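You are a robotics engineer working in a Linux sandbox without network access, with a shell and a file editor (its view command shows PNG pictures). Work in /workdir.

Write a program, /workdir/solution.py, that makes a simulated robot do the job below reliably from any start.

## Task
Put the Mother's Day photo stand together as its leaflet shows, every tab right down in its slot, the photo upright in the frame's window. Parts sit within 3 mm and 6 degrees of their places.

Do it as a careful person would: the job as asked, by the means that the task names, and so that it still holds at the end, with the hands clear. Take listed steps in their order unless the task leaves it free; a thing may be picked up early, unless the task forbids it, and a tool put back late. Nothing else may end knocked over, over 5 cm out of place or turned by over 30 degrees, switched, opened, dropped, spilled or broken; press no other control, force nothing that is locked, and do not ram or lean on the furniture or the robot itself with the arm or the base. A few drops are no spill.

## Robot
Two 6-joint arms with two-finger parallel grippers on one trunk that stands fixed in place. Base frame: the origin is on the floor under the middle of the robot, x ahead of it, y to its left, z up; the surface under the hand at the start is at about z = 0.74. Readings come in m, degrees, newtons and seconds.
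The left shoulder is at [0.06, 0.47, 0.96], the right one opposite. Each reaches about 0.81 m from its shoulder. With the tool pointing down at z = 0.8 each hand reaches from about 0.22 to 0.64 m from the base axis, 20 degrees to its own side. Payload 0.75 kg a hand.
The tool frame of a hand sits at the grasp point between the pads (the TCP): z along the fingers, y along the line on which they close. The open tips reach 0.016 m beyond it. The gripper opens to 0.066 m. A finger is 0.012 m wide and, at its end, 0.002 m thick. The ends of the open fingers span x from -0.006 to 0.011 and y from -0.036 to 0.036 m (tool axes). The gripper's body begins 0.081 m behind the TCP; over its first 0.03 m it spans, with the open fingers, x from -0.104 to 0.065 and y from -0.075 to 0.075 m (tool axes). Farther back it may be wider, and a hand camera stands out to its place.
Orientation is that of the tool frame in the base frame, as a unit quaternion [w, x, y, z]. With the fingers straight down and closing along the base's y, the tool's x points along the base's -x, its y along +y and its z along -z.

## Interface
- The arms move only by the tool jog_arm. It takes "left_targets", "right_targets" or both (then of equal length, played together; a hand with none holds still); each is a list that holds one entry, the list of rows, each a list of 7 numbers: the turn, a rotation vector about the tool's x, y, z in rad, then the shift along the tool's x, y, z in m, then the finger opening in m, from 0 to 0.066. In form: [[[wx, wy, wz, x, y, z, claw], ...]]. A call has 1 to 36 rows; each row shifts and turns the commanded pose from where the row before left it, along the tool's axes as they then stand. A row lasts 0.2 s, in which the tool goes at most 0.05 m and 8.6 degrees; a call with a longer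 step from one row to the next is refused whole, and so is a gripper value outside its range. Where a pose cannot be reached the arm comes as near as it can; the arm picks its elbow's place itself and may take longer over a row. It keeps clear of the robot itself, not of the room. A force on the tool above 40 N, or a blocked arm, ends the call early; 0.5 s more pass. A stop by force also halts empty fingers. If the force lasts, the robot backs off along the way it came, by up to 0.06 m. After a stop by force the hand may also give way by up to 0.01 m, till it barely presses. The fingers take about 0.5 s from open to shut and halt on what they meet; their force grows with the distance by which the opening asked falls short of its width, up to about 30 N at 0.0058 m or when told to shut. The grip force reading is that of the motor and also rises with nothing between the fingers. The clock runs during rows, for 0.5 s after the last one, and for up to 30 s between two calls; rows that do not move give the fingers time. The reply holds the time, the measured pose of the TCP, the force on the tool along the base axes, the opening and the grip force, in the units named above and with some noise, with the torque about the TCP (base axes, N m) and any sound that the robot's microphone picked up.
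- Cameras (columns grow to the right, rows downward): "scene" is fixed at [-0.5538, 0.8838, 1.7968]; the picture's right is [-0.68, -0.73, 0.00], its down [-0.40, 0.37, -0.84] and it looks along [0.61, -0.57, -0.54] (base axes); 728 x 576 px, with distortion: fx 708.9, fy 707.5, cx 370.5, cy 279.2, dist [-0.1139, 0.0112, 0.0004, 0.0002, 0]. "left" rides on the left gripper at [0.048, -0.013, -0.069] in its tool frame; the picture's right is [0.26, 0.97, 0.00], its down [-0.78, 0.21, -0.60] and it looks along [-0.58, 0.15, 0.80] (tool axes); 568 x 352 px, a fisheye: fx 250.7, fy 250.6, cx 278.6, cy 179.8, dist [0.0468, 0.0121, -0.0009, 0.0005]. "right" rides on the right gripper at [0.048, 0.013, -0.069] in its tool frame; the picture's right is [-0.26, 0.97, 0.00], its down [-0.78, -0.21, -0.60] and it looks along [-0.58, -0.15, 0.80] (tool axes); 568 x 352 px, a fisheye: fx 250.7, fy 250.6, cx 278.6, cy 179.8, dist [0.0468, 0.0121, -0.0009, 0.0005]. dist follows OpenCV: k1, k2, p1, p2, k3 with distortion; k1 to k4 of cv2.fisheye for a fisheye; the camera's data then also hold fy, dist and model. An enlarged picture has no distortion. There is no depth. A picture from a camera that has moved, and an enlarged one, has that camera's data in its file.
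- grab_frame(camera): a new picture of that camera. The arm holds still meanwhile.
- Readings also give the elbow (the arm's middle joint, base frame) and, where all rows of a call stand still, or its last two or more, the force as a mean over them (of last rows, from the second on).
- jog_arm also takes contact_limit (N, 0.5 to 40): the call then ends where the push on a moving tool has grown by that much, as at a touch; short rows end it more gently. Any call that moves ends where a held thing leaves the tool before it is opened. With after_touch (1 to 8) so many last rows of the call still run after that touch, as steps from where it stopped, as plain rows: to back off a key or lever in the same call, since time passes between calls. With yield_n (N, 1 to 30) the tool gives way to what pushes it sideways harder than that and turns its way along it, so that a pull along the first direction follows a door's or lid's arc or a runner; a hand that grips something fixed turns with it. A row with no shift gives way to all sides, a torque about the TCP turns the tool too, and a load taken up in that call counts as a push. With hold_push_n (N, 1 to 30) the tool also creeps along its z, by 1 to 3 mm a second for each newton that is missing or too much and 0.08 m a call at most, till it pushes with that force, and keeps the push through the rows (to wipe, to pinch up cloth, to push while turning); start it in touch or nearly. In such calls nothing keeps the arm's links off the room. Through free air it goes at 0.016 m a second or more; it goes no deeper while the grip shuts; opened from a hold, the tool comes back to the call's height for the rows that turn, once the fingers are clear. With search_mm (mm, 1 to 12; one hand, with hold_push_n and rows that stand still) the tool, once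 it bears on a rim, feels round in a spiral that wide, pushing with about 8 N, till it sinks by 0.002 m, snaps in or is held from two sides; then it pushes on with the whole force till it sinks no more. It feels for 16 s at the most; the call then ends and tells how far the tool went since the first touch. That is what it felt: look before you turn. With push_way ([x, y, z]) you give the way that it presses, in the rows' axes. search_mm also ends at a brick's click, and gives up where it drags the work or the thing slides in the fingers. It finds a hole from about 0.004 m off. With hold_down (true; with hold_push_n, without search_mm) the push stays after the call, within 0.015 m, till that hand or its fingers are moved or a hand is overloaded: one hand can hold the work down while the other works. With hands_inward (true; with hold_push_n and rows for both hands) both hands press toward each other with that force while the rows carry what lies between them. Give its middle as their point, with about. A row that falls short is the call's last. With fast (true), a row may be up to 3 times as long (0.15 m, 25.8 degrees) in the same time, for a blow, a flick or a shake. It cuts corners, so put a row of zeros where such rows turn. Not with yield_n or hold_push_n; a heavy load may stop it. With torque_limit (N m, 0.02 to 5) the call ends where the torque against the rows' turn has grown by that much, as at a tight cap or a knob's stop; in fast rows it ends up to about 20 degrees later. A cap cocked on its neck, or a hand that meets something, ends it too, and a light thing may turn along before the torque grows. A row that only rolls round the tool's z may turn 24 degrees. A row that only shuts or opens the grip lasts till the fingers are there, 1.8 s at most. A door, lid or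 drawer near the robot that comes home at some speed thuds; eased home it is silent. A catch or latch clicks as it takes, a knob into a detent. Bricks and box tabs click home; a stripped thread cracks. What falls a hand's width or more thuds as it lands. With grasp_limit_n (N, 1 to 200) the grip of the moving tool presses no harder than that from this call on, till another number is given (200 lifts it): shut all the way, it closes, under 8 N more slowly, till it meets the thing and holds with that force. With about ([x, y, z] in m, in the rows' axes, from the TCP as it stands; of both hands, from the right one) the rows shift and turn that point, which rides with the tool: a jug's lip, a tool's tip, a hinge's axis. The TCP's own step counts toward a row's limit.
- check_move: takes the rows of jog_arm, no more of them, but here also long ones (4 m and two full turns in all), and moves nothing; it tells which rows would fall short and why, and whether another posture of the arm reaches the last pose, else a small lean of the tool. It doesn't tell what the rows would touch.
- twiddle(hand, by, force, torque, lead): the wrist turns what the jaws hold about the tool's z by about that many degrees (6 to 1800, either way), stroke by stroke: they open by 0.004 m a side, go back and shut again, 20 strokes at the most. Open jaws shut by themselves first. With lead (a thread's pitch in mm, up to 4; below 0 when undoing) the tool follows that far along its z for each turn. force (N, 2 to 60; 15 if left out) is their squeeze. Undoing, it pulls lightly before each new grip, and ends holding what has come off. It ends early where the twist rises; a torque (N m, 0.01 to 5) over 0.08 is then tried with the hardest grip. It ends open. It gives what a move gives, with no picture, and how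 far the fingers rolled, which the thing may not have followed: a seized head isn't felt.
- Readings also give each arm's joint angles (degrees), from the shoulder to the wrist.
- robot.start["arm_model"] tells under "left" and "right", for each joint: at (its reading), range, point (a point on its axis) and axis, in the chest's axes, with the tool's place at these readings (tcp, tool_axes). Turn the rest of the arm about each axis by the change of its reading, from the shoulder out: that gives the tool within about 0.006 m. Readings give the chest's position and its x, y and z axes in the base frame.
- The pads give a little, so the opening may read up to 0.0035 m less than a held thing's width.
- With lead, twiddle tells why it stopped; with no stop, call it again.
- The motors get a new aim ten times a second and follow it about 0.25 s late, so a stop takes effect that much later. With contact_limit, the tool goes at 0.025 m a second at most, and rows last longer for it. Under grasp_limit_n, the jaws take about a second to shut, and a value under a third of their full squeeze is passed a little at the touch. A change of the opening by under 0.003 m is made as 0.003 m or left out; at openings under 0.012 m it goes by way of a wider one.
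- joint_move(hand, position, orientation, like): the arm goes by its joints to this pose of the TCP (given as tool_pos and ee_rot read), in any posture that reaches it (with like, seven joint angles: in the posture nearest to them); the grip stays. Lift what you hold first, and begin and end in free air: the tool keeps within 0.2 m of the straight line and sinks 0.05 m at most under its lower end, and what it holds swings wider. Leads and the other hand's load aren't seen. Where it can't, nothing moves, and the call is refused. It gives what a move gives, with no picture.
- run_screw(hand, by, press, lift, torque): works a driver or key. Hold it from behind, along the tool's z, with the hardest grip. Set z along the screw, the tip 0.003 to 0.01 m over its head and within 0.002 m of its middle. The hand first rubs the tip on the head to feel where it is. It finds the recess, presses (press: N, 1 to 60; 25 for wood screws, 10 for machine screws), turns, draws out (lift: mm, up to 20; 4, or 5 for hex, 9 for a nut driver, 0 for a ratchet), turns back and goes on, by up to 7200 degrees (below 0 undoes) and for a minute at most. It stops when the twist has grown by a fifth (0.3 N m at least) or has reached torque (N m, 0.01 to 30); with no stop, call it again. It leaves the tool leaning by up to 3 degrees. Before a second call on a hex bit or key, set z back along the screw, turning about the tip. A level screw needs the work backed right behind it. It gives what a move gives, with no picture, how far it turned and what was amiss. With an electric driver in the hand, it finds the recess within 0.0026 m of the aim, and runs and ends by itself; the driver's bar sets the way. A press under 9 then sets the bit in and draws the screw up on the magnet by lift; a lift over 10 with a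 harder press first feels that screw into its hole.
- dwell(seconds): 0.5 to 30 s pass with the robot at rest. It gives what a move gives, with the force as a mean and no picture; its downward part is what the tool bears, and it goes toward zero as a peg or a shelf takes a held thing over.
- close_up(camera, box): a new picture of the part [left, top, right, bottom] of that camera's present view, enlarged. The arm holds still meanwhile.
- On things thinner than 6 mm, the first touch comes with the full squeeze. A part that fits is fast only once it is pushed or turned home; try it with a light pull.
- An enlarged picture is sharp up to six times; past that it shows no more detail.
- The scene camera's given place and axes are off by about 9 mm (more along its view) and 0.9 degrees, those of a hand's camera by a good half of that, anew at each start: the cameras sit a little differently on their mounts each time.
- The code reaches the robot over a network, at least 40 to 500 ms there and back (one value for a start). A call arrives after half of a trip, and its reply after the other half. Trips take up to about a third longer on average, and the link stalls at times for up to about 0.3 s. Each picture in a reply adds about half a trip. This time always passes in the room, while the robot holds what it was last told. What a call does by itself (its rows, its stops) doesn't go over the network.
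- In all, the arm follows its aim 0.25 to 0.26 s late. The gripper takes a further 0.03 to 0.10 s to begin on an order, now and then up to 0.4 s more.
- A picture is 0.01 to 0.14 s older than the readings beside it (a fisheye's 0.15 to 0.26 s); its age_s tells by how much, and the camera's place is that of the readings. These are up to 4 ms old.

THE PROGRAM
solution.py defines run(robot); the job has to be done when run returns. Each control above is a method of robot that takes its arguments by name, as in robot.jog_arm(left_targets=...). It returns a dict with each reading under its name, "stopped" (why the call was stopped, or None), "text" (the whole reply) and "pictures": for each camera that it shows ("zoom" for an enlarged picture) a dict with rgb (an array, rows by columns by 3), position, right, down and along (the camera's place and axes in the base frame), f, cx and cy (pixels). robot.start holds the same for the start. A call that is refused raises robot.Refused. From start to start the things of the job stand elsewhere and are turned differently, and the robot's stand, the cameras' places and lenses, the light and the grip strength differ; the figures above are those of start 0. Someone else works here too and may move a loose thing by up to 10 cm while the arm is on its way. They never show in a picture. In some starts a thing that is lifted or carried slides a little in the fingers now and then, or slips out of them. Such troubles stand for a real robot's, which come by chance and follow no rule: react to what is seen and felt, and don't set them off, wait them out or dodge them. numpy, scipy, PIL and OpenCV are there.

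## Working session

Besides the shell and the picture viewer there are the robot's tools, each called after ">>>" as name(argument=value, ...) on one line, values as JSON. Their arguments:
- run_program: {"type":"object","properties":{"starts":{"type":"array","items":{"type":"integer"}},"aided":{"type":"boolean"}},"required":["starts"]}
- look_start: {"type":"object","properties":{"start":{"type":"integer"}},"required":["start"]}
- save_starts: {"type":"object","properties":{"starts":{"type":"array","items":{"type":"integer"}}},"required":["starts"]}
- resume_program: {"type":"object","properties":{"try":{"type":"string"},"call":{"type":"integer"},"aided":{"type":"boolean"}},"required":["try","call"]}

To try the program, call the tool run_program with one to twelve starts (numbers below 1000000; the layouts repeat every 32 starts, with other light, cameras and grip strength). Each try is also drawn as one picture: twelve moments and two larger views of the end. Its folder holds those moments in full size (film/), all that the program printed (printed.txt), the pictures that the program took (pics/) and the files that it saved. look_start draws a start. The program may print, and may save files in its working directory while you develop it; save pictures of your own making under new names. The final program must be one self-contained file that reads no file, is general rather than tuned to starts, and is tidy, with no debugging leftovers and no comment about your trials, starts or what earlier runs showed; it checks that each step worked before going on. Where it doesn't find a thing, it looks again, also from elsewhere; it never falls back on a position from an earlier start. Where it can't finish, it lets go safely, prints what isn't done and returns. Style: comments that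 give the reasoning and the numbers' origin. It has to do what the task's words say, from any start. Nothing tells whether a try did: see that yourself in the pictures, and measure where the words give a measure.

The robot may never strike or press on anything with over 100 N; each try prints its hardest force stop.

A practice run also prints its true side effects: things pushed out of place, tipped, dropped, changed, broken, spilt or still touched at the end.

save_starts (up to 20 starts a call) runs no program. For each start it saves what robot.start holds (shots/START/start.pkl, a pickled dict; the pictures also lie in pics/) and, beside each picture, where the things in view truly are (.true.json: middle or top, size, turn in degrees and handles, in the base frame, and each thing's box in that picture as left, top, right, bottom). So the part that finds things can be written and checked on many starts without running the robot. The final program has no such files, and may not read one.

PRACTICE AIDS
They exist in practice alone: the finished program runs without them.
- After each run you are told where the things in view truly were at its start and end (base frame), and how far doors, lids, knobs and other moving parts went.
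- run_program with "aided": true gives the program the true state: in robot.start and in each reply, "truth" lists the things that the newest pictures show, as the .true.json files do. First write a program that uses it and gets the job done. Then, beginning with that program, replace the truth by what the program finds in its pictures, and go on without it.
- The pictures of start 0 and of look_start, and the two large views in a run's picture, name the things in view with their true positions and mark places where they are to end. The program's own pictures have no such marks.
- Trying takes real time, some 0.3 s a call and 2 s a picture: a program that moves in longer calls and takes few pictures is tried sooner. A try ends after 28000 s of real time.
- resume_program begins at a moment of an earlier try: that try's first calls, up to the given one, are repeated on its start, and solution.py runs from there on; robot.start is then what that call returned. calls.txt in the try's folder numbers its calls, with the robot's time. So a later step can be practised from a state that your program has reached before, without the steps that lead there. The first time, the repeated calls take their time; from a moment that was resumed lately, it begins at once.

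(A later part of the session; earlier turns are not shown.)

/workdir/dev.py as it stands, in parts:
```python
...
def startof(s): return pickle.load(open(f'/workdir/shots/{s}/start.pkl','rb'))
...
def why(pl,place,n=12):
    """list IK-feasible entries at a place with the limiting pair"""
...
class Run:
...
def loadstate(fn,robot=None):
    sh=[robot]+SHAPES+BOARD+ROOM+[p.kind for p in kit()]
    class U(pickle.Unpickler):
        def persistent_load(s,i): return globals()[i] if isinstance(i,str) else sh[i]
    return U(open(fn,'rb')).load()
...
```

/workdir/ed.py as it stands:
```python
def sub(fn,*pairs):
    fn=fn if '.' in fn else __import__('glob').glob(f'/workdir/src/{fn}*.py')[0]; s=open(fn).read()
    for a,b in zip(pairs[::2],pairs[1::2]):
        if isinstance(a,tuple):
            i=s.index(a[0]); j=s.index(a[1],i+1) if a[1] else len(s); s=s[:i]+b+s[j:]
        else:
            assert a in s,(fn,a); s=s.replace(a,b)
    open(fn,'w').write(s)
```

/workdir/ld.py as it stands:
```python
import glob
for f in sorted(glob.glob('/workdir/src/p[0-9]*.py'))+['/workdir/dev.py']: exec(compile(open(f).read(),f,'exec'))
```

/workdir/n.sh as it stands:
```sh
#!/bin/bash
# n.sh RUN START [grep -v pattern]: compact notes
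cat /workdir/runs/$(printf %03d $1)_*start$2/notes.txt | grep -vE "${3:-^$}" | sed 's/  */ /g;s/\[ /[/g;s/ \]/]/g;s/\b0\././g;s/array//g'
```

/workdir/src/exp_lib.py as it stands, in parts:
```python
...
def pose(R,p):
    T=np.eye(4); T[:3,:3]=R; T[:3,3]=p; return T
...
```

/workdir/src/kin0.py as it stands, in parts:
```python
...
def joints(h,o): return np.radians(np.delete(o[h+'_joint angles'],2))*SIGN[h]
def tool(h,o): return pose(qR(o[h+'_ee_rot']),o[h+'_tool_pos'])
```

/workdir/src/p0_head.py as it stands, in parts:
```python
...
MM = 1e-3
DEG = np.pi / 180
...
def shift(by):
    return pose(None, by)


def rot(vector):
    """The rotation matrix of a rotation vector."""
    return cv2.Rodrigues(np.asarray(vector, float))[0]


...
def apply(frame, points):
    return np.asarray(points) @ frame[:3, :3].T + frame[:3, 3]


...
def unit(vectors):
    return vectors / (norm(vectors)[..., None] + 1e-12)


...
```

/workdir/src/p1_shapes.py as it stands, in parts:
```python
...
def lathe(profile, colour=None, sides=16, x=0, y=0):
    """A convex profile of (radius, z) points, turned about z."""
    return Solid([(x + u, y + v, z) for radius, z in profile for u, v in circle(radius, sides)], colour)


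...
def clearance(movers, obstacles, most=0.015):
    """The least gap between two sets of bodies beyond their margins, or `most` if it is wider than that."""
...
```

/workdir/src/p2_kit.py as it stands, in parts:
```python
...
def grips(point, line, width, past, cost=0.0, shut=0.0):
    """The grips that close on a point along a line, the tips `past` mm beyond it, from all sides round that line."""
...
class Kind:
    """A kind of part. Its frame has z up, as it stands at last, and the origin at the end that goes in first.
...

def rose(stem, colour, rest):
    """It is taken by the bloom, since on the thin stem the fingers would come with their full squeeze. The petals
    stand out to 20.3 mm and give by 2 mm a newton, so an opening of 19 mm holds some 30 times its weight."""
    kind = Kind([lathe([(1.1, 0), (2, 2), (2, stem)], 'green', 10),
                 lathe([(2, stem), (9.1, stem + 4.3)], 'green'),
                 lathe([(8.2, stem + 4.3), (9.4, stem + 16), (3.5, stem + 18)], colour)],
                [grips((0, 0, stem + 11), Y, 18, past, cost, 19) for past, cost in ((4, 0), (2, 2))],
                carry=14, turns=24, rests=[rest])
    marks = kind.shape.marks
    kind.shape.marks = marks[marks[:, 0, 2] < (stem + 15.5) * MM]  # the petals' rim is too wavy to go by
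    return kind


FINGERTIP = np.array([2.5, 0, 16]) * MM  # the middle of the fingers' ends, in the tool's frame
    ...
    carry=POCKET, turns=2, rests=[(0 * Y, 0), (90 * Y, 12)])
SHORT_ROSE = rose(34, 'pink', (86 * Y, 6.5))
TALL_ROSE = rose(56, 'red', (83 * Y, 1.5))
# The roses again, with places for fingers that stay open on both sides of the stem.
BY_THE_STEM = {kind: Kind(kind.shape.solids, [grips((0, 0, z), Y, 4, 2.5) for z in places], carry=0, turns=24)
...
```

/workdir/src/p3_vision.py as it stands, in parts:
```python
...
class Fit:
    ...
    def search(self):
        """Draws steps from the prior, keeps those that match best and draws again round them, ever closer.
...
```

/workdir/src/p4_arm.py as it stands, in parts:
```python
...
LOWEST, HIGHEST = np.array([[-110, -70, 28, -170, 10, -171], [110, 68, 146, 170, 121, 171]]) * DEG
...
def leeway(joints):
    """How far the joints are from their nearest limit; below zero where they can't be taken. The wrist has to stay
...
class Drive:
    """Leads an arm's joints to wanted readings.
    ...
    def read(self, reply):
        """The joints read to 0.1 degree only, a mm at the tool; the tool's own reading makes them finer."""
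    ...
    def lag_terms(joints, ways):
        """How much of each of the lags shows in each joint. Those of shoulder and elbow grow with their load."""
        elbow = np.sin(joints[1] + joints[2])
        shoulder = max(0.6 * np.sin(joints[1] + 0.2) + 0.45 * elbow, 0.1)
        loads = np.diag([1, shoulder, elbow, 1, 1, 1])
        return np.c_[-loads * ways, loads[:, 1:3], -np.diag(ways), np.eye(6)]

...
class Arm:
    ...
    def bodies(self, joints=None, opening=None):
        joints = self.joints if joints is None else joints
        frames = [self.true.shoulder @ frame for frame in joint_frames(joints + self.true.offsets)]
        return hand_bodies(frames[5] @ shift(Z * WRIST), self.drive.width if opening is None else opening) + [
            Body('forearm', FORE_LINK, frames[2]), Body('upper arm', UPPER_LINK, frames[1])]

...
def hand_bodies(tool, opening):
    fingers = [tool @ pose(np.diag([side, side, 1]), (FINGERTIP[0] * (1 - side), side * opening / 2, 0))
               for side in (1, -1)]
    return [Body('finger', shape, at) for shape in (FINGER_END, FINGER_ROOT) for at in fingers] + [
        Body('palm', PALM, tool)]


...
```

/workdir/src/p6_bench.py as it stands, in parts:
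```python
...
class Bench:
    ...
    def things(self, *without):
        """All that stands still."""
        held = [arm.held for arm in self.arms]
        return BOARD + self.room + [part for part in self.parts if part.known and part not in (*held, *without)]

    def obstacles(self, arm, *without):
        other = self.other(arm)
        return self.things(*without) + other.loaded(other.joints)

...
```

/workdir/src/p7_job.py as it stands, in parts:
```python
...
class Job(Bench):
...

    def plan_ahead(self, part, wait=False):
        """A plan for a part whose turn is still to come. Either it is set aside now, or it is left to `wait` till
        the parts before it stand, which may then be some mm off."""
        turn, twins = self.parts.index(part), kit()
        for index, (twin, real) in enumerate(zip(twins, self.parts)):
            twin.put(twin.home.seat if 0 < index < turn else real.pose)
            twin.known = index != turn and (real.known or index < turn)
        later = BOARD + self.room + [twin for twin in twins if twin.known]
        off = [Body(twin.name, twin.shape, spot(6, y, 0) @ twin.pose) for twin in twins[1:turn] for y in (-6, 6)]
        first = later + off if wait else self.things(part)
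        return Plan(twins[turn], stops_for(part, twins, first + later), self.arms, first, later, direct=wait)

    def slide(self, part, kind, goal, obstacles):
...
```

```bash
cd /workdir && ./n.sh 30 29 'cam |checkpoint|sighting|fit.* base' | awk -F'[][]' '$2>=440 && $2<=486' | cut -c1-170; ./n.sh 30 15 'cam |checkpoint|sighting|fit.* base|views' | awk -F'[][]' '$2>=405 && $2<=469' | cut -c1-170; cat > st2.py <<'E'
import re,glob,sys,collections,numpy as np
D=collections.defaultdict(list)
for rn in sys.argv[1:]:
  for f in sorted(glob.glob(f'runs/{int(rn):03d}_*/notes.txt')):
    L=open(f).readlines()
    for a,l in zip(L,L[1:]):
        if ' seen ' in l:
            m=re.search(r'fit\d+ (\D+) (\S+) (\d+) \[',a); D[m[1]].append((float(m[2]),int(m[3]),'seen False' in l))
for k,v in D.items(): v=np.array(v); print(k,len(v),np.percentile(v[:,0],[0,10,30,50,90]).round(2),np.percentile(v[:,1],[0,10,50]).round(),'host unseen',v[:,2].sum())
E
python3 st2.py 30
```

```text
[444] fit412 letter O .96 68 [.11 .08 -.04 -.07 .01 .02]
[447] pick [.06 -.04 -.06 .03 .23 .4]
[448] shut 29.90 30.50 30.70 
[460] views [67. 148. 105.] [-105. 222. 58.]
[460] fit420 letter O .33 239 [.02 -4.35 -.11 1.47 -.02 2.64]
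[460] fit421 letter O .34 240 [-.98 -4.36 -.9 1.4 -.42 2.74]
[460] seen True False [-.01 .06 -.03 -3.78 .05 9.71]
[466] views [-108. 222. 58.] [74. 132. 79.]
[466] fit429 letter O .31 217 [-.06 -3.36 -.03 .01 .02 3.35]
[466] fit430 letter O .31 217 [-.36 -4.86 -.8 .42 -.53 3.32]
[466] seen True False [-.01 .06 -.05 -3.72 .24 9.71]
[472] views [74. 132. 79.] [-106. 201. 52.]
[472] fit438 letter O .29 219 [-.04 -4.32 -.12 .1 .15 3.11]
[472] fit439 letter O .32 223 [-.51 -4.66 -.99 -.07 -.07 3.26]
[472] seen True False [-.01 .06 .05 -3.52 .79 9.71]
[472] BACK OUT the letter O or its place is not to be seen
[486] views [-113. 259. 85.] [-177. 172. 122.]
[486] fit446 letter O .63 182 [-.04 -4.39 -.16 .85 -.32 -.02]
[486] seen True True [-.06 4.49 .05 -1.92 .47 12.82]
[411] fit406 letter O .65 178 [-.15 -.94 . .3 -.38 .26]
[411] seen True True [.01 1.12 -.16 -1.72 .35 11.73]
[413] near [.87 2.87 4.77] peck [-.03 -.33 .32 1.31 1. .05] [-1. 1.8 4.8]
[416] near [1.52 -2.61 5.1] peck [-.06 -.89 -.08 3.46 -.57 .56] [-2.5 -2.9 5.9]
[423] fit413 letter O .71 192 [-.15 -2.63 -. .54 .37 -.39]
[423] seen True True [-.35 2.5 -.47 -.65 -1.93 10.34]
[425] near [.43 .14 3.53] peck [.11 -.38 .07 1.18 .64 -.47] [-.7 1.5 5.8]
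[428] near [-.73 .19 3.55] peck [.14 -.41 .11 .5 .27 -.37] [-5.1 -1.4 5.7]
[435] fit420 letter O .66 177 [-.17 -1.78 -.15 -.02 .08 -.4]
[435] seen True True [-.56 2.01 -.2 -2.19 -1.02 8.96]
[437] near [-.23 .41 3.66] peck [-.13 -.36 .17 .47 -.01 .03] [-3.6 -2.4 5.]
[440] near [.13 -.55 3.94] peck [-.07 -.43 .19 1.22 -.37 .24] [-3.9 -1.6 6.2]
[447] fit427 letter O .59 143 [-.05 -1.06 -.14 .13 -.34 .19]
[447] seen True True [-.21 1.09 .35 -1.29 1.01 9.51]
[449] near [.15 .58 3.64] peck [.1 -.46 -.13 1.59 -.31 .12] [-4.5 -2.1 6.6]
[452] near [-.09 -1.05 4.05] peck [-.01 -.59 .17 1.26 . .15] [-4.2 -1. 6.4]
[458] fit434 letter O .63 175 [-.06 -3.93 -.05 -1.35 .22 -.21]
[458] seen True True [.05 4.07 -.15 -3.89 -1.16 8.39]
[460] near [.2 .24 4.12] peck [-. -.32 -.1 .69 .05 -.55] [-4.5 -3.4 5.]
[461] sink [.13 -.46 -.27 2.47 .6 -1.02] [-5. -1.2 5.1]
[464] near [-.32 -.37 5.01] peck [.13 -.5 .01 1.4 .26 .29] [-3.8 -1.2 6.]
strut 29 [0.77 0.84 0.87 0.93 0.97] [203. 287. 364.] host unseen 0.0
frame 27 [0.81 0.85 0.94 0.95 0.98] [163. 221. 318.] host unseen 0.0
photo 25 [0.   0.   0.92 0.95 1.  ] [  0.   0. 199.] host unseen 0.0
heart crest 24 [0.53 0.75 0.8  0.82 0.91] [437. 508. 588.] host unseen 0.0
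dress form 31 [0.37 0.59 0.66 0.68 0.78] [448. 535. 634.] host unseen 0.0
hat 75 [0.49 0.63 0.68 0.73 0.83] [306. 327. 346.] host unseen 1.0
letter O 47 [0.31 0.4  0.61 0.65 0.83] [100. 151. 216.] host unseen 0.0
left letter M 56 [0.56 0.59 0.66 0.72 0.93] [205. 251. 335.] host unseen 1.0
right letter M 32 [0.46 0.6  0.66 0.72 0.91] [233. 275. 348.] host unseen 0.0
planter 25 [0.65 0.88 0.94 0.96 0.98] [336. 357. 410.] host unseen 0.0
first short rose 54 [0.61 0.73 0.81 0.84 0.91] [ 53.  78. 146.] host unseen 0.0
second short rose 43 [0.55 0.59 0.69 0.73 0.93] [ 58.  87. 150.] host unseen 0.0
tall rose 43 [0.65 0.73 0.8  0.84 0.93] [ 93. 125. 164.] host unseen 0.0
```

```bash
cd /workdir && for d in runs/*; do n=$(ls $d/pics 2>/dev/null | wc -l); [ $n -gt 0 ] && echo -n "$d:$n "; done; echo; ./n.sh 30 23 'cam |checkpoint|fit|views' | awk -F'[][]' '$2>=40 && $2<=125' | cut -c1-150;  ./n.sh 30 27 'cam |checkpoint|fit.* (part|base|planter)|views' | awk -F'[][]' '$2>=715 && $2<=900' | cut -c1-130 | grep -v 'sighting.* 0 -'
```

```text
runs/002_start1:1 
[48] sighting straw [-142.96 29.08 756.27] 7 .97 626 3.84
[48] sighting straw [-142.88 29.08 756.42] 7 .97 640 3.82
[48] sighting straw [-176.77 400.5 758.96] 6 .37 348 .73
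[48] sighting straw [-182.93 411.35 750.53] 6 .38 296 .80
[48] sighting straw [-170.26 408.27 758.39] 5 .30 316 .79
[48] sighting straw [-177.31 415.52 749.36] 5 .39 267 .88
[48] sighting straw [-82.68 395.91 764.59] 6 .37 416 .70
[48] sighting straw [-80.79 401.31 756.65] 6 .44 309 .78
[48] sighting straw [-180.38 403.75 761.48] 6 .30 415 .73
[48] sighting straw [-192.6 410.98 752.74] 6 .39 312 .77
[48] sighting straw [-186.13 416.32 755.49] 5 .31 284 .73
[48] sighting straw [-185.55 417.77 752.75] 5 .31 300 .85
[48] sighting box [-190.93 -272.72 762.4] 6 .94 486 1.34
[48] sighting box [-190.93 -272.71 762.4] 6 .94 487 1.22
[48] sighting box [-190.93 -272.71 762.42] 5 .94 454 1.47
[48] sighting box [-190.93 -272.72 762.42] 5 .94 457 1.47
[48] sighting box [-150.28 22.34 759.1] 7 .06 659 -.36
[48] sighting box [-144.67 20.85 759.4] 7 .08 829 -.34
[48] sighting box [-142.04 29.67 766.69] 7 .10 773 -.47
[48] sighting box [-141.9 28.86 769.43] 7 .08 760 -.43
[48] sighting box [266.77 -161.79 753.77] 2 .23 108 .07
[48] sighting box [252.23 -173.35 768.] 2 .13 98 .13
[48] sighting box [93.86 299. 774.97] 1 .38 13 .17
[48] sighting box [87.39 291.18 768.55] 1 .47 17 .06
[48] sighting pink [114.7 -28.15 756.42] 7 .93 374 1.54
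[48] sighting pink [114.72 -28.11 756.49] 7 .93 366 1.81
[48] sighting pink [-19.63 -324.72 764.85] 7 .84 361 1.54
[48] sighting pink [-19.7 -324.67 764.83] 7 .84 358 1.94
[48] sighting pink [-185.21 -266.38 764.18] 6 .07 275 -.09
[48] sighting pink [-183.15 -267.78 759.95] 6 .10 281 -.21
[48] sighting pink [-137.91 30.99 751.97] 7 .00 279 -.23
[48] sighting pink [-149.52 29.13 773.95] 7 .06 326 -.09
[48] sighting pink [239.8 -189.37 770.49] 1 .00 62 .00
[48] sighting pink [194.53 -194.74 770.84] 1 .16 62 -.00
[48] sighting pink [260.25 -182.25 759.05] 1 .00 51 .00
[48] sighting pink [253.14 -187.28 771.42] 1 .00 53 .00
[48] sighting red [-210.97 -155.49 749.97] 6 .81 345 1.15
[48] sighting red [-210.96 -155.53 749.94] 6 .82 336 1.18
[48] sighting red [-128.22 38.17 752.14] 7 .00 375 -.63
[48] sighting red [-150.13 29.93 783.43] 7 .06 293 -.17
[48] ADVANCE first short rose ASIDE
[59] sighting pink [113.95 -28.41 757.83] 3 .74 456 1.59
[59] sighting pink [114. -28.39 757.76] 3 .69 498 1.80
[59] PLAN first short rose inf []
[59] TROUBLE no grip was found that brings the first short rose to its place
[69] INSPECT []
[69] ADVANCE first short rose ASIDE
[79] sighting pink [114.14 -28.14 758.34] 3 .83 502 1.47
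[79] sighting pink [114.14 -28.14 758.36] 3 .80 488 1.84
[79] sighting pink [-102.05 318.15 768.06] 1 .00 0 .01
[79] sighting pink [-97.85 300.33 783.81] 1 .00 2 .01
[79] PLAN first short rose inf []
[79] NUDGE first short rose 9.48 [-. -. -17.98 -13.2 11.72 .] right [-.64 -.26 -.73]
[79] NUDGE first short rose 9.41 [. -. -26. -20.48 18.43 .] right [-.64 -.26 -.73]
[86] pick [.06 .02 -.11 .66 -.15 -.02]
[90] ADVANCE first short rose ASIDE
[100] sighting pink [90.79 -.35 758.18] 3 .80 514 1.46
[100] sighting pink [90.84 -.31 758.18] 3 .85 525 1.67
[100] PLAN first short rose inf []
[100] NUDGE first short rose 7.27 [-. . -27.67 24.77 -52.47 .] right [-.64 .26 -.73]
[108] pick [-.17 -.12 -.38 -.51 .73 .5]
[112] ADVANCE first short rose ASIDE
[123] sighting pink [125.43 -38.17 752.15] 3 .91 479 1.34
[123] sighting pink [125.4 -38.17 752.22] 3 .90 467 1.71
[123] PLAN first short rose inf []
[123] TROUBLE no grip was found that brings the first short rose to its place
[715] fit581 first short rose .89 73 [.16 2.01 -.36 .38 -.08 .3]
[715] seen True True [.23 1.45 -.18 -.05 1.25 -7.66]
[715] check False [.14 1.22 -.01]
[717] holding .96 19.80
[722] fit591 first short rose .91 107 [.09 -.34 -.85 .12 -.18 -.06]
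[722] seen True True [-.66 -.25 -.17 .61 -1.17 10.79]
[724] near [.49 1.93 3.45] peck [-.02 .02 .08 .44 .84 -2.25] [-1.1 -4.3 3.2]
[725] sink [-.12 -.06 .14 .78 2.1 -5.33] [-1.8 -5.3 1.4]
[731] fit600 first short rose .74 53 [.01 .22 .05 -.42 -.1 -.63]
[731] seen True True [-.09 .11 .2 .75 2.12 -5.03]
[731] check False [.76 2.13 -.]
[733] holding .91 19.80
[739] fit610 first short rose .75 65 [-.06 -.33 .31 -4.76 .41 -.98]
[739] seen True True [.12 -.09 .03 -.18 -.09 14.91]
[741] near [-.29 -.24 4.09] peck [.07 -.1 .14 -.06 -.06 -3.13] [-1.7 -4.8 2.8]
[742] sink [.14 -.04 -.09 -.01 .15 -6.74] [-2.7 -4.9 2.7]
[748] fit619 first short rose .82 57 [-.03 -.36 .03 .14 .1 .56]
[748] seen True True [.16 -.66 -.13 .07 .32 -6.66]
[748] check True [-.01 .3 -.]
[749] sink [.29 -.01 -.02 .31 .5 -17.65] [-2. -3.6 2.2]
[749] IN first short rose 4
[758] fit628 first short rose .84 137 [-.45 -.5 -. -.21 .01 -.29]
[758] seen True True [-.45 -.5 -. -.21 .01 -20.29]
[758] ADVANCE second short rose 
[808] sighting pink [125.62 -259.58 758.33] 7 .75 84 .58
[808] sighting pink [125.63 -258.8 758.03] 7 .62 90 .59
[808] TROUBLE the second short rose is elsewhere
[817] fit655 strut .00 0 [. . . . . .]
[817] fit656 frame .94 726 [-.3 -.39 -.39 .59 .14 -.01]
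[817] fit657 heart crest .93 301 [-.04 1.4 .12 -.19 .26 -.41]
[817] fit658 dress form .71 1012 [-.27 .32 -.06 -.44 -.04 -.21]
[817] fit659 hat .00 0 [. . . . . .]
[817] fit660 letter O .83 312 [-.25 -.16 .66 .27 .07 -.17]
[817] fit661 left letter M .87 213 [-.29 -.02 -.1 .02 .09 -.46]
[817] fit662 right letter M .86 314 [1.26 -.06 .31 -.03 -.46 .49]
[817] fit664 first short rose .76 54 [-.6 .54 . -. .01 -1.25]
[817] INSPECT []
[817] ADVANCE second short rose 
[828] sighting pink [125.05 -252.32 757.95] 3 .69 289 1.23
[828] sighting pink [125.11 -252.36 757.73] 3 .68 294 1.29
[828] PLAN second short rose .44 [('right', .018000000000000002, ([-.38, . , -.92]))]
[832] fit674 second short rose .00 1 [. . . . . .]
[835] pick [.1 .34 -.01 1.07 .65 .33]
[837] shut 18.70 18.00 .00 
[839] holding .00 18.70
[839] BACK OUT the second short rose is not between the fingers
[840] holding .00 18.70
[843] TROUBLE the second short rose is not between the fingers
[853] fit681 strut .78 18 [-.53 -.5 -.19 -.04 .03 2.27]
[853] fit682 frame .99 545 [-.04 .07 -. .23 -.39 .22]
[853] fit683 heart crest .97 88 [.24 -.42 .46 -.07 -.04 .17]
[853] fit684 dress form .73 1153 [.15 .04 .29 .24 -.19 .55]
[853] fit685 hat .87 436 [-.24 .66 .02 -.34 -.29 .4]
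[853] fit686 letter O .41 183 [.45 .2 -.23 .11 -.07 1.02]
[853] fit687 left letter M .47 96 [.19 .4 .14 .08 -.05 1.]
[853] fit688 right letter M .49 310 [.35 .28 -.17 .03 -.28 .33]
[853] fit690 first short rose .72 71 [-.24 -1.44 .02 .16 .08 1.46]
[853] INSPECT ['letter O', 'left letter M', 'right letter M']
[853] ADVANCE letter O 
[865] fit695 letter O .71 535 [-.35 .09 -.17 .25 .08 .27]
[865] fit696 letter O .70 535 [-.76 .18 -.99 .37 .14 -5.58]
[865] fit697 letter O .23 618 [.33 .21 .17 .01 -.08 .5]
[865] fit698 letter O .71 535 [.11 -.2 -.05 .13 .05 -.03]
[865] ADVANCE left letter M 
[876] fit703 left letter M .66 682 [-.16 -.46 -.8 -.22 .35 .84]
[876] fit704 left letter M .63 653 [-.22 -.01 -.72 -.1 .33 -5.39]
[876] fit705 left letter M .25 704 [-.2 -.8 -1.29 -. .35 .61]
[876] fit706 left letter M .64 683 [.08 .01 -.01 -.02 .05 .01]
[876] ADVANCE right letter M 
[885] fit711 right letter M .73 765 [-. -.03 .1 . .33 .39]
[885] fit712 right letter M .73 746 [.01 -.03 .11 -.01 .32 -5.59]
[885] fit713 right letter M .26 862 [-.35 .23 .47 .19 .41 -.17]
[885] fit714 right letter M .73 752 [.11 -.03 .08 .04 .09 -.02]
[885] ADVANCE second short rose 
[898] sighting pink [128.16 -255.79 752.31] 3 .69 440 1.92
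[898] sighting pink [128.2 -255.87 752.53] 3 .69 437 1.85
[898] PLAN second short rose 2.55 [('right', .018000000000000002, ([.71, . , -.71]))]
```

```bash
cd /workdir
cat > h4.py <<'E'
exec(open('ld.py').read())
import glob
for st,call in ((15,484),(29,542)):
    r=Run(f'30.{st}'); fs=sorted((int(f.split('state')[1][:-4]),f) for f in glob.glob(r.dir+'/state*.pkl')); J=loadstate([f for n,f in fs if n<call][-1])
    for n,k,o in r.log[:call]:
        for a in J.arms:
            if a.side+'_joint angles' in o and a.side+'_width' in o: a.drive.read(o)
    a=J.arms[1]; O=J.parts[7]
    print(st,a.tool[:3,2],a.tool[:3,0],a.joints/DEG,sorted((round(clearance([b],[o])/MM,1),b.name,o.name) for b in a.bodies() for o in J.obstacles(a,O))[:4])
E
python3 h4.py
python3 - <<'E'
from ed import sub
sub('p2',
("def rose(stem, colour, rest):","    marks = kind.shape.marks"),
'''def rose(stem, colour, rest, slants=()):
    """It is taken by the bloom, since on the thin stem the fingers would come with their full squeeze. The petals
    stand out to 20.3 mm and give by 2 mm a newton, so an opening of 19 mm holds some 30 times its weight."""
    holds = [grips((0, 0, stem + 11), Y, 18, past, cost, 19) for past, cost in ((4, 0), (2, 2))]
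    holds += [grips((0, 0, stem + 10.5), rot(X * slant * DEG) @ Y, 19, 3, 3 + abs(slant) / 20, 19) for slant in slants]
    kind = Kind([lathe([(1.1, 0), (2, 2), (2, stem)], 'green', 10),
                 lathe([(2, stem), (9.1, stem + 4.3)], 'green'),
                 lathe([(8.2, stem + 4.3), (9.4, stem + 16), (3.5, stem + 18)], colour)],
                holds, carry=14, turns=24, rests=[rest])
''',
"SHORT_ROSE = rose(34, 'pink', (86 * Y, 6.5))\nTALL_ROSE = rose(56, 'red', (83 * Y, 1.5))\n",
'''ROSES = (34, 'pink', (86 * Y, 6.5)), (56, 'red', (83 * Y, 1.5))
SHORT_ROSE, TALL_ROSE = (rose(*sizes) for sizes in ROSES)
# A bloom is nearly a ball, so it can be gripped aslant, too. That will do to fetch a rose out of a corner.
ASLANT = {kind: rose(*sizes, slants=(-45, -22, 22, 45)) for kind, sizes in zip((SHORT_ROSE, TALL_ROSE), ROSES)}
''')
sub('p7', "    def plan_ahead(self, part, wait=False):", "    def plan_ahead(self, part, wait=False, kind=None):",
"        first = later + off if wait else self.things(part)\n", "        first = later + off if wait else self.things(part)\n        twins[turn].kind = kind or part.kind\n")
E
cat > h5.py <<'E'
exec(open('ld.py').read())
import glob
for st,call,name in ((23,59,'first short rose'),(23,112,'first short rose'),(23,123,'first short rose'),(23,719,'second short rose'),(23,1082,'second short rose'),(15,66,'tall rose'),(15,996,'tall rose')):
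    r=Run(f'30.{st}'); fs=sorted((int(f.split('state')[1][:-4]),f) for f in glob.glob(r.dir+'/state*.pkl')); J=loadstate([f for n,f in fs if n<=call][-1])
    p=[p for p in J.parts if p.name==name][0]; t=time.time(); pl=J.plan_ahead(p,kind=ASLANT[p.kind])
    print(st,call,p.middle/MM,p.pose[:3,2],round(pl.cost,1),[(l.arm.side,l.grip.tool[:3,1],round(l.start.opening/MM)) for l in pl.legs],round(time.time()-t,1))
E
python3 h5.py
```

```text
15 [ 0.89  0.02 -0.45] [0.45 0.   0.89] [  27.92   32.62  134.48 -148.61   51.59  -11.1 ] [(np.float64(-8.9), 'palm', 'mat'), (np.float64(-3.2), 'palm', 'table'), (np.float64(12.4), 'palm', 'rack'), (15.0, 'finger', 'base')]
29 [ 0.9   0.01 -0.43] [0.43 0.01 0.9 ] [  30.22   32.88  134.64 -150.9    52.2    -8.  ] [(np.float64(-9.1), 'palm', 'mat'), (np.float64(-5.9), 'palm', 'first short rose'), (np.float64(-3.5), 'palm', 'table'), (np.float64(11.3), 'palm', 'rack')]
23 59 [113.95 -28.41 757.83] [0.45 0.89 0.06] inf [] 0.8
23 112 [112.52 -45.27 758.18] [0.99 0.15 0.06] 7.3 [('right', array([0., 1., 0.]), 22), ('right', array([0., 1., 0.]), 25)] 1.3
23 123 [125.4  -38.17 752.22] [ 0.96  0.29 -0.03] inf [] 0.6
23 719 [126.18 -38.2  750.75] [ 0.96  0.29 -0.02] inf [] 0.7
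23 1082 [125.46 -38.13 751.63] [ 0.96  0.29 -0.01] inf [] 0.6
15 66 [ 138.83 -221.52  747.02] [0.04 0.99 0.12] inf [] 0.7
15 996 [ 138.82 -221.23  747.03] [0.03 0.99 0.13] inf [] 0.8
```

```bash
cd /workdir && cat > h5.py <<'E'
exec(open('ld.py').read())
import glob
for st,call,name in ((23,59,'first short rose'),(23,123,'first short rose'),(15,66,'tall rose'),(15,996,'tall rose')):
    r=Run(f'30.{st}'); fs=sorted((int(f.split('state')[1][:-4]),f) for f in glob.glob(r.dir+'/state*.pkl')); J=loadstate([f for n,f in fs if n<=call][-1])
    p=[p for p in J.parts if p.name==name][0]; t=time.time(); pl=J.plan_ahead(p,kind=ASLANT[p.kind])
    print(st,call,p.middle/MM,p.pose[:3,2],round(pl.cost,1),len(pl.sockets),np.isfinite(pl.costs[0]).sum()); why(pl,0,7)
E
python3 h5.py
```

```text
23 59 [113.95 -28.41 757.83] [0.45 0.89 0.06] inf 38 0
  r g5 w18 z[ 0.52  0.67 -0.54] x[-0.07 -0.59 -0.8 ] c2.7 -13.9 palm/base
  r g6 w18 z[ 0.5   0.58 -0.64] x[-0.14 -0.67 -0.73] c2.8 -10.0 palm/base
  r g53 w18 z[ 0.52  0.67 -0.54] x[-0.07 -0.59 -0.8 ] c3.6 -14.9 palm/base
  r g54 w18 z[ 0.5   0.58 -0.64] x[-0.14 -0.67 -0.73] c3.7 -8.7 palm/base
  r g186 w19 z[ 0.55  0.5  -0.67] x[0.51 0.42 0.75] c4.0 -14.7 palm/base
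  r g198 w19 z[ 0.55  0.5  -0.67] x[-0.51 -0.42 -0.75] c4.1 -0.9 palm/base
  r g41 w18 z[ 0.65  0.4  -0.65] x[0.07 0.81 0.58] c4.4 -14.0 palm/base
23 123 [125.4  -38.17 752.22] [ 0.96  0.29 -0.03] inf 38 1
  r g53 w18 z[ 0.7   0.37 -0.61] x[-0.66  0.02 -0.75] c3.9 -14.9 palm/base
  r g149 w19 z[ 0.6   0.49 -0.63] x[-0.5  -0.39 -0.78] c4.3 -12.9 palm/base
  r g148 w19 z[ 0.7   0.4  -0.59] x[-0.35 -0.53 -0.78] c4.9 -15.0 palm/base
  r g149 w19 z[ 0.56  0.63 -0.53] x[-0.56 -0.18 -0.81] c5.0 -14.0 palm/base
  r g54 w18 z[ 0.56  0.54 -0.63] x[-0.79  0.13 -0.59] c5.8 -11.3 palm/base
  r g147 w19 z[ 0.78  0.35 -0.53] x[-0.19 -0.67 -0.72] c6.6 -14.5 palm/base
  r g187 w19 z[ 0.62  0.42 -0.66] x[ 0.76 -0.53  0.38] c8.6 -14.0 palm/base
15 66 [ 138.83 -221.52  747.02] [0.04 0.99 0.12] inf 38 0
  r g38 w18 z[ 0.26  0.36 -0.9 ] x[-0.03  0.93  0.36] c1.6 -7.5 palm/dress form
  r g10 w18 z[ 0.26  0.36 -0.9 ] x[ 0.03 -0.93 -0.36] c1.6 -7.8 palm/dress form
  r g37 w18 z[ 0.27  0.23 -0.94] x[0.   0.97 0.24] c1.6 -7.9 palm/dress form
  r g39 w18 z[ 0.26  0.48 -0.84] x[-0.07  0.88  0.48] c1.6 -7.4 palm/dress form
  r g9 w18 z[ 0.26  0.48 -0.84] x[ 0.07 -0.88 -0.48] c1.6 -8.4 forearm/dress form
  r g11 w18 z[ 0.27  0.23 -0.94] x[-0.   -0.97 -0.24] c1.7 -7.8 palm/dress form
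  r g8 w18 z[ 0.25  0.59 -0.77] x[ 0.1  -0.81 -0.58] c1.7 -8.0 palm/dress form
15 996 [ 138.82 -221.23  747.03] [0.03 0.99 0.13] inf 38 0
  r g38 w18 z[ 0.26  0.37 -0.89] x[-0.04  0.93  0.38] c1.6 -4.8 finger/mat
  r g10 w18 z[ 0.26  0.37 -0.89] x[ 0.04 -0.93 -0.38] c1.6 -4.8 finger/mat
  r g37 w18 z[ 0.27  0.25 -0.93] x[-0.    0.97  0.26] c1.6 -4.5 finger/mat
  r g39 w18 z[ 0.26  0.49 -0.83] x[-0.07  0.87  0.49] c1.6 -4.9 finger/mat
  r g9 w18 z[ 0.26  0.49 -0.83] x[ 0.07 -0.87 -0.49] c1.6 -4.9 finger/mat
  r g11 w18 z[ 0.27  0.25 -0.93] x[ 0.   -0.97 -0.26] c1.6 -4.5 finger/mat
  r g8 w18 z[ 0.24  0.6  -0.76] x[ 0.1 -0.8 -0.6] c1.7 -4.9 finger/mat
```

```bash
cd /workdir && cat > h5.py <<'E'
exec(open('ld.py').read())
import glob
for st,call,name in ((23,59,'first short rose'),):
    r=Run(f'30.{st}'); fs=sorted((int(f.split('state')[1][:-4]),f) for f in glob.glob(r.dir+'/state*.pkl')); J=loadstate([f for n,f in fs if n<=call][-1])
    p=[p for p in J.parts if p.name==name][0]; t=time.time(); pl=J.plan_ahead(p,kind=ASLANT[p.kind]); a=J.arms[1]
    b=apply(p.pose,Z*.045); print(b,b-a.true.shoulder[:3,3],a.true.offsets/DEG)
    why(pl,0,30)
    d=unit((b-a.true.shoulder[:3,3])*(1,1,0))
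    for t in (34,38,42,46,50):
        z=d*np.sin(t*DEG)-Z*np.cos(t*DEG); y=np.cross(Z,d)
        for s in (1,-1):
            T=pose(np.c_[np.cross(s*y,z),s*y,z],b+z*.003)@shift(-FINGERTIP); q=a.true.joints(T)
            print(t,s,q/DEG,leeway(q)/DEG, min((round(clearance([b],[o])/MM,1),b.name,o.name) for b in hand_bodies(T,.026) for o in J.things(p)))
E
python3 h5.py
```

```text
[ 0.12 -0.01  0.76] [ 0.57  0.45 -0.2 ] [-0.43 -0.54 -0.03  1.28 -1.7   3.08]
  r g5 w18 z[ 0.52  0.67 -0.54] x[-0.07 -0.59 -0.8 ] c2.7 -13.9 palm/base
  r g6 w18 z[ 0.5   0.58 -0.64] x[-0.14 -0.67 -0.73] c2.8 -10.0 palm/base
  r g53 w18 z[ 0.52  0.67 -0.54] x[-0.07 -0.59 -0.8 ] c3.6 -14.9 palm/base
  r g54 w18 z[ 0.5   0.58 -0.64] x[-0.14 -0.67 -0.73] c3.7 -8.7 palm/base
  r g186 w19 z[ 0.55  0.5  -0.67] x[0.51 0.42 0.75] c4.0 -14.7 palm/base
  r g198 w19 z[ 0.55  0.5  -0.67] x[-0.51 -0.42 -0.75] c4.1 -0.9 palm/base
  r g41 w18 z[ 0.65  0.4  -0.65] x[0.07 0.81 0.58] c4.4 -14.0 palm/base
  r g198 w19 z[ 0.71  0.42 -0.57] x[-0.34 -0.51 -0.79] c4.4 -15.0 palm/base
  r g7 w18 z[ 0.65  0.4  -0.65] x[-0.07 -0.81 -0.58] c4.4 -12.5 palm/base
  r g185 w19 z[ 0.66  0.35 -0.67] x[0.43 0.56 0.71] c4.5 -14.8 palm/base
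  r g199 w19 z[ 0.66  0.35 -0.67] x[-0.43 -0.56 -0.71] c4.7 -4.2 finger/base
  r g196 w19 z[ 0.54  0.66 -0.52] x[-0.55 -0.18 -0.82] c4.8 -14.5 palm/base
  r g245 w19 z[ 0.77  0.28 -0.57] x[-0.56 -0.14 -0.82] c5.0 -14.8 palm/base
  r g197 w19 z[ 0.47  0.63 -0.62] x[-0.62 -0.27 -0.74] c5.0 -6.8 palm/base
  r g244 w19 z[ 0.71  0.37 -0.6 ] x[-0.64 -0.02 -0.77] c5.2 -14.2 palm/base
  r g89 w18 z[ 0.65  0.4  -0.65] x[0.07 0.81 0.58] c5.3 -14.7 palm/base
  r g243 w19 z[ 0.79  0.37 -0.5 ] x[-0.55  0.03 -0.84] c5.3 -14.8 palm/base
  r g55 w18 z[ 0.65  0.4  -0.65] x[-0.07 -0.81 -0.58] c5.3 -11.2 palm/base
  r g139 w19 z[ 0.62  0.36 -0.7 ] x[0.73 0.06 0.68] c5.5 -14.6 palm/base
  r g245 w19 z[ 0.62  0.36 -0.7 ] x[-0.73 -0.06 -0.68] c5.6 -1.8 finger/part
  r g243 w19 z[ 0.65  0.45 -0.62] x[-0.72  0.11 -0.68] c6.3 -12.7 palm/base
  r g140 w19 z[ 0.55  0.46 -0.7 ] x[ 0.8  -0.05  0.59] c6.5 -14.1 palm/base
  r g242 w19 z[ 0.74  0.43 -0.52] x[-0.63  0.17 -0.75] c6.6 -14.8 palm/base
  r g244 w19 z[ 0.55  0.46 -0.7 ] x[-0.8   0.05 -0.59] c6.7 -2.1 finger/part
  r g242 w19 z[ 0.6   0.51 -0.62] x[-0.79  0.24 -0.56] c7.8 -12.6 palm/base
  r g142 w19 z[ 0.6   0.51 -0.62] x[ 0.79 -0.24  0.56] c7.9 -15.0 palm/base
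  r g141 w19 z[ 0.49  0.53 -0.69] x[ 0.86 -0.17  0.48] c8.1 -13.4 palm/base
  r g243 w19 z[ 0.49  0.53 -0.69] x[-0.86  0.17 -0.48] c8.2 -4.9 palm/base
  r g234 w19 z[ 0.6   0.48 -0.65] x[-0.32  0.88  0.35] c8.5 -12.3 palm/base
  r g150 w19 z[ 0.6   0.48 -0.65] x[ 0.32 -0.88 -0.35] c8.5 -14.5 palm/base
34 1 [38.86   nan   nan   nan   nan   nan] -57.29577951308232 (np.float64(4.2), 'finger', 'mat')
34 -1 [38.86   nan   nan   nan   nan   nan] -57.29577951308232 (np.float64(3.4), 'palm', 'base')
38 1 [38.86 74.73 25.92 -1.66 43.26 -3.02] -6.726699683911647 (np.float64(4.1), 'finger', 'mat')
38 -1 [  38.85   72.67   30.72   -1.68   40.53 -182.99] -11.993058673641988 (np.float64(-6.5), 'palm', 'base')
42 1 [38.85 69.96 37.52 -1.73 32.43 -2.93] -1.9560355289802127 (np.float64(3.9), 'finger', 'mat')
42 -1 [  38.85   68.95   40.26   -1.75   30.7  -182.91] -11.90993420071121 (np.float64(-14.2), 'palm', 'base')
46 1 [38.84 67.42 44.83 -1.84 23.67 -2.82] 0.5789015069972808 (np.float64(3.8), 'finger', 'mat')
46 -1 [  38.84   66.82   46.82   -1.87   22.27 -182.79] -11.791064620063473 (np.float64(-14.8), 'palm', 'base')
50 1 [38.84 65.92 50.26 -2.04 15.74 -2.62] 2.084663809480403 (np.float64(-3.7), 'palm', 'base')
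50 -1 [  38.84   65.57   51.79   -2.11   14.55 -182.56] -11.558040278080709 (np.float64(-14.7), 'palm', 'base')
```

```bash
cd /workdir && cat > h6.py <<'E'
exec(open('ld.py').read())
import glob
S=startof(0); m=S['arm_model']['right']; print([(j['at'],j['range']) for j in (m['joints'] if 'joints' in m else m.values()) if isinstance(j,dict) and 'range' in j])
rows=[]
for d in glob.glob('runs/030_*'):
    r=Run('30.'+d.split('start')[1])
    for mv in r.moves:
        if mv['path'][-1][1]>65*DEG and mv['learn']: rows.append((mv['path'][-1][1]/DEG,(mv['q']-mv['path'][-1])[1]/DEG,(mv['path'][-1]-Drive.lag_terms(mv['path'][-1],mv['ways'])@mv['lags'])[1]/DEG))
print(np.array(sorted(rows))[-14:].T)
for hi in (68,69,70):
  HIGHEST[1]=hi*DEG
  for st,call,name in ((23,59,'first short rose'),(23,100,'first short rose'),(23,123,'first short rose')):
    r=Run(f'30.{st}'); fs=sorted((int(f.split('state')[1][:-4]),f) for f in glob.glob(r.dir+'/state*.pkl')); J=loadstate([f for n,f in fs if n<=call][-1])
    p=[p for p in J.parts if p.name==name][0]; print(hi,call,p.middle/MM,round(J.plan_ahead(p).cost,1),round(J.plan_ahead(p,kind=ASLANT[p.kind]).cost,1))
E
python3 h6.py
```

```text
[]
[[65.15 65.15 65.45 65.58 65.58 65.66 66.17 66.34 66.87 66.87]
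 [ 0.28 -0.44 -0.01  0.25  0.01 -0.28 -0.12  0.14  0.63 -0.14]
 [62.17 64.69 65.14 65.34 65.33 65.36 66.02 63.49 66.48 66.52]]
68 59 [113.95 -28.41 757.83] inf inf
68 100 [ 87.82  -4.8  758.36] 9.4 9.4
68 123 [125.4  -38.17 752.22] inf inf
69 59 [113.95 -28.41 757.83] inf inf
69 100 [ 87.82  -4.8  758.36] 7.8 7.8
69 123 [125.4  -38.17 752.22] inf inf
70 59 [113.95 -28.41 757.83] 8.4 8.4
70 100 [ 87.82  -4.8  758.36] 6.2 6.2
70 123 [125.4  -38.17 752.22] inf inf
```

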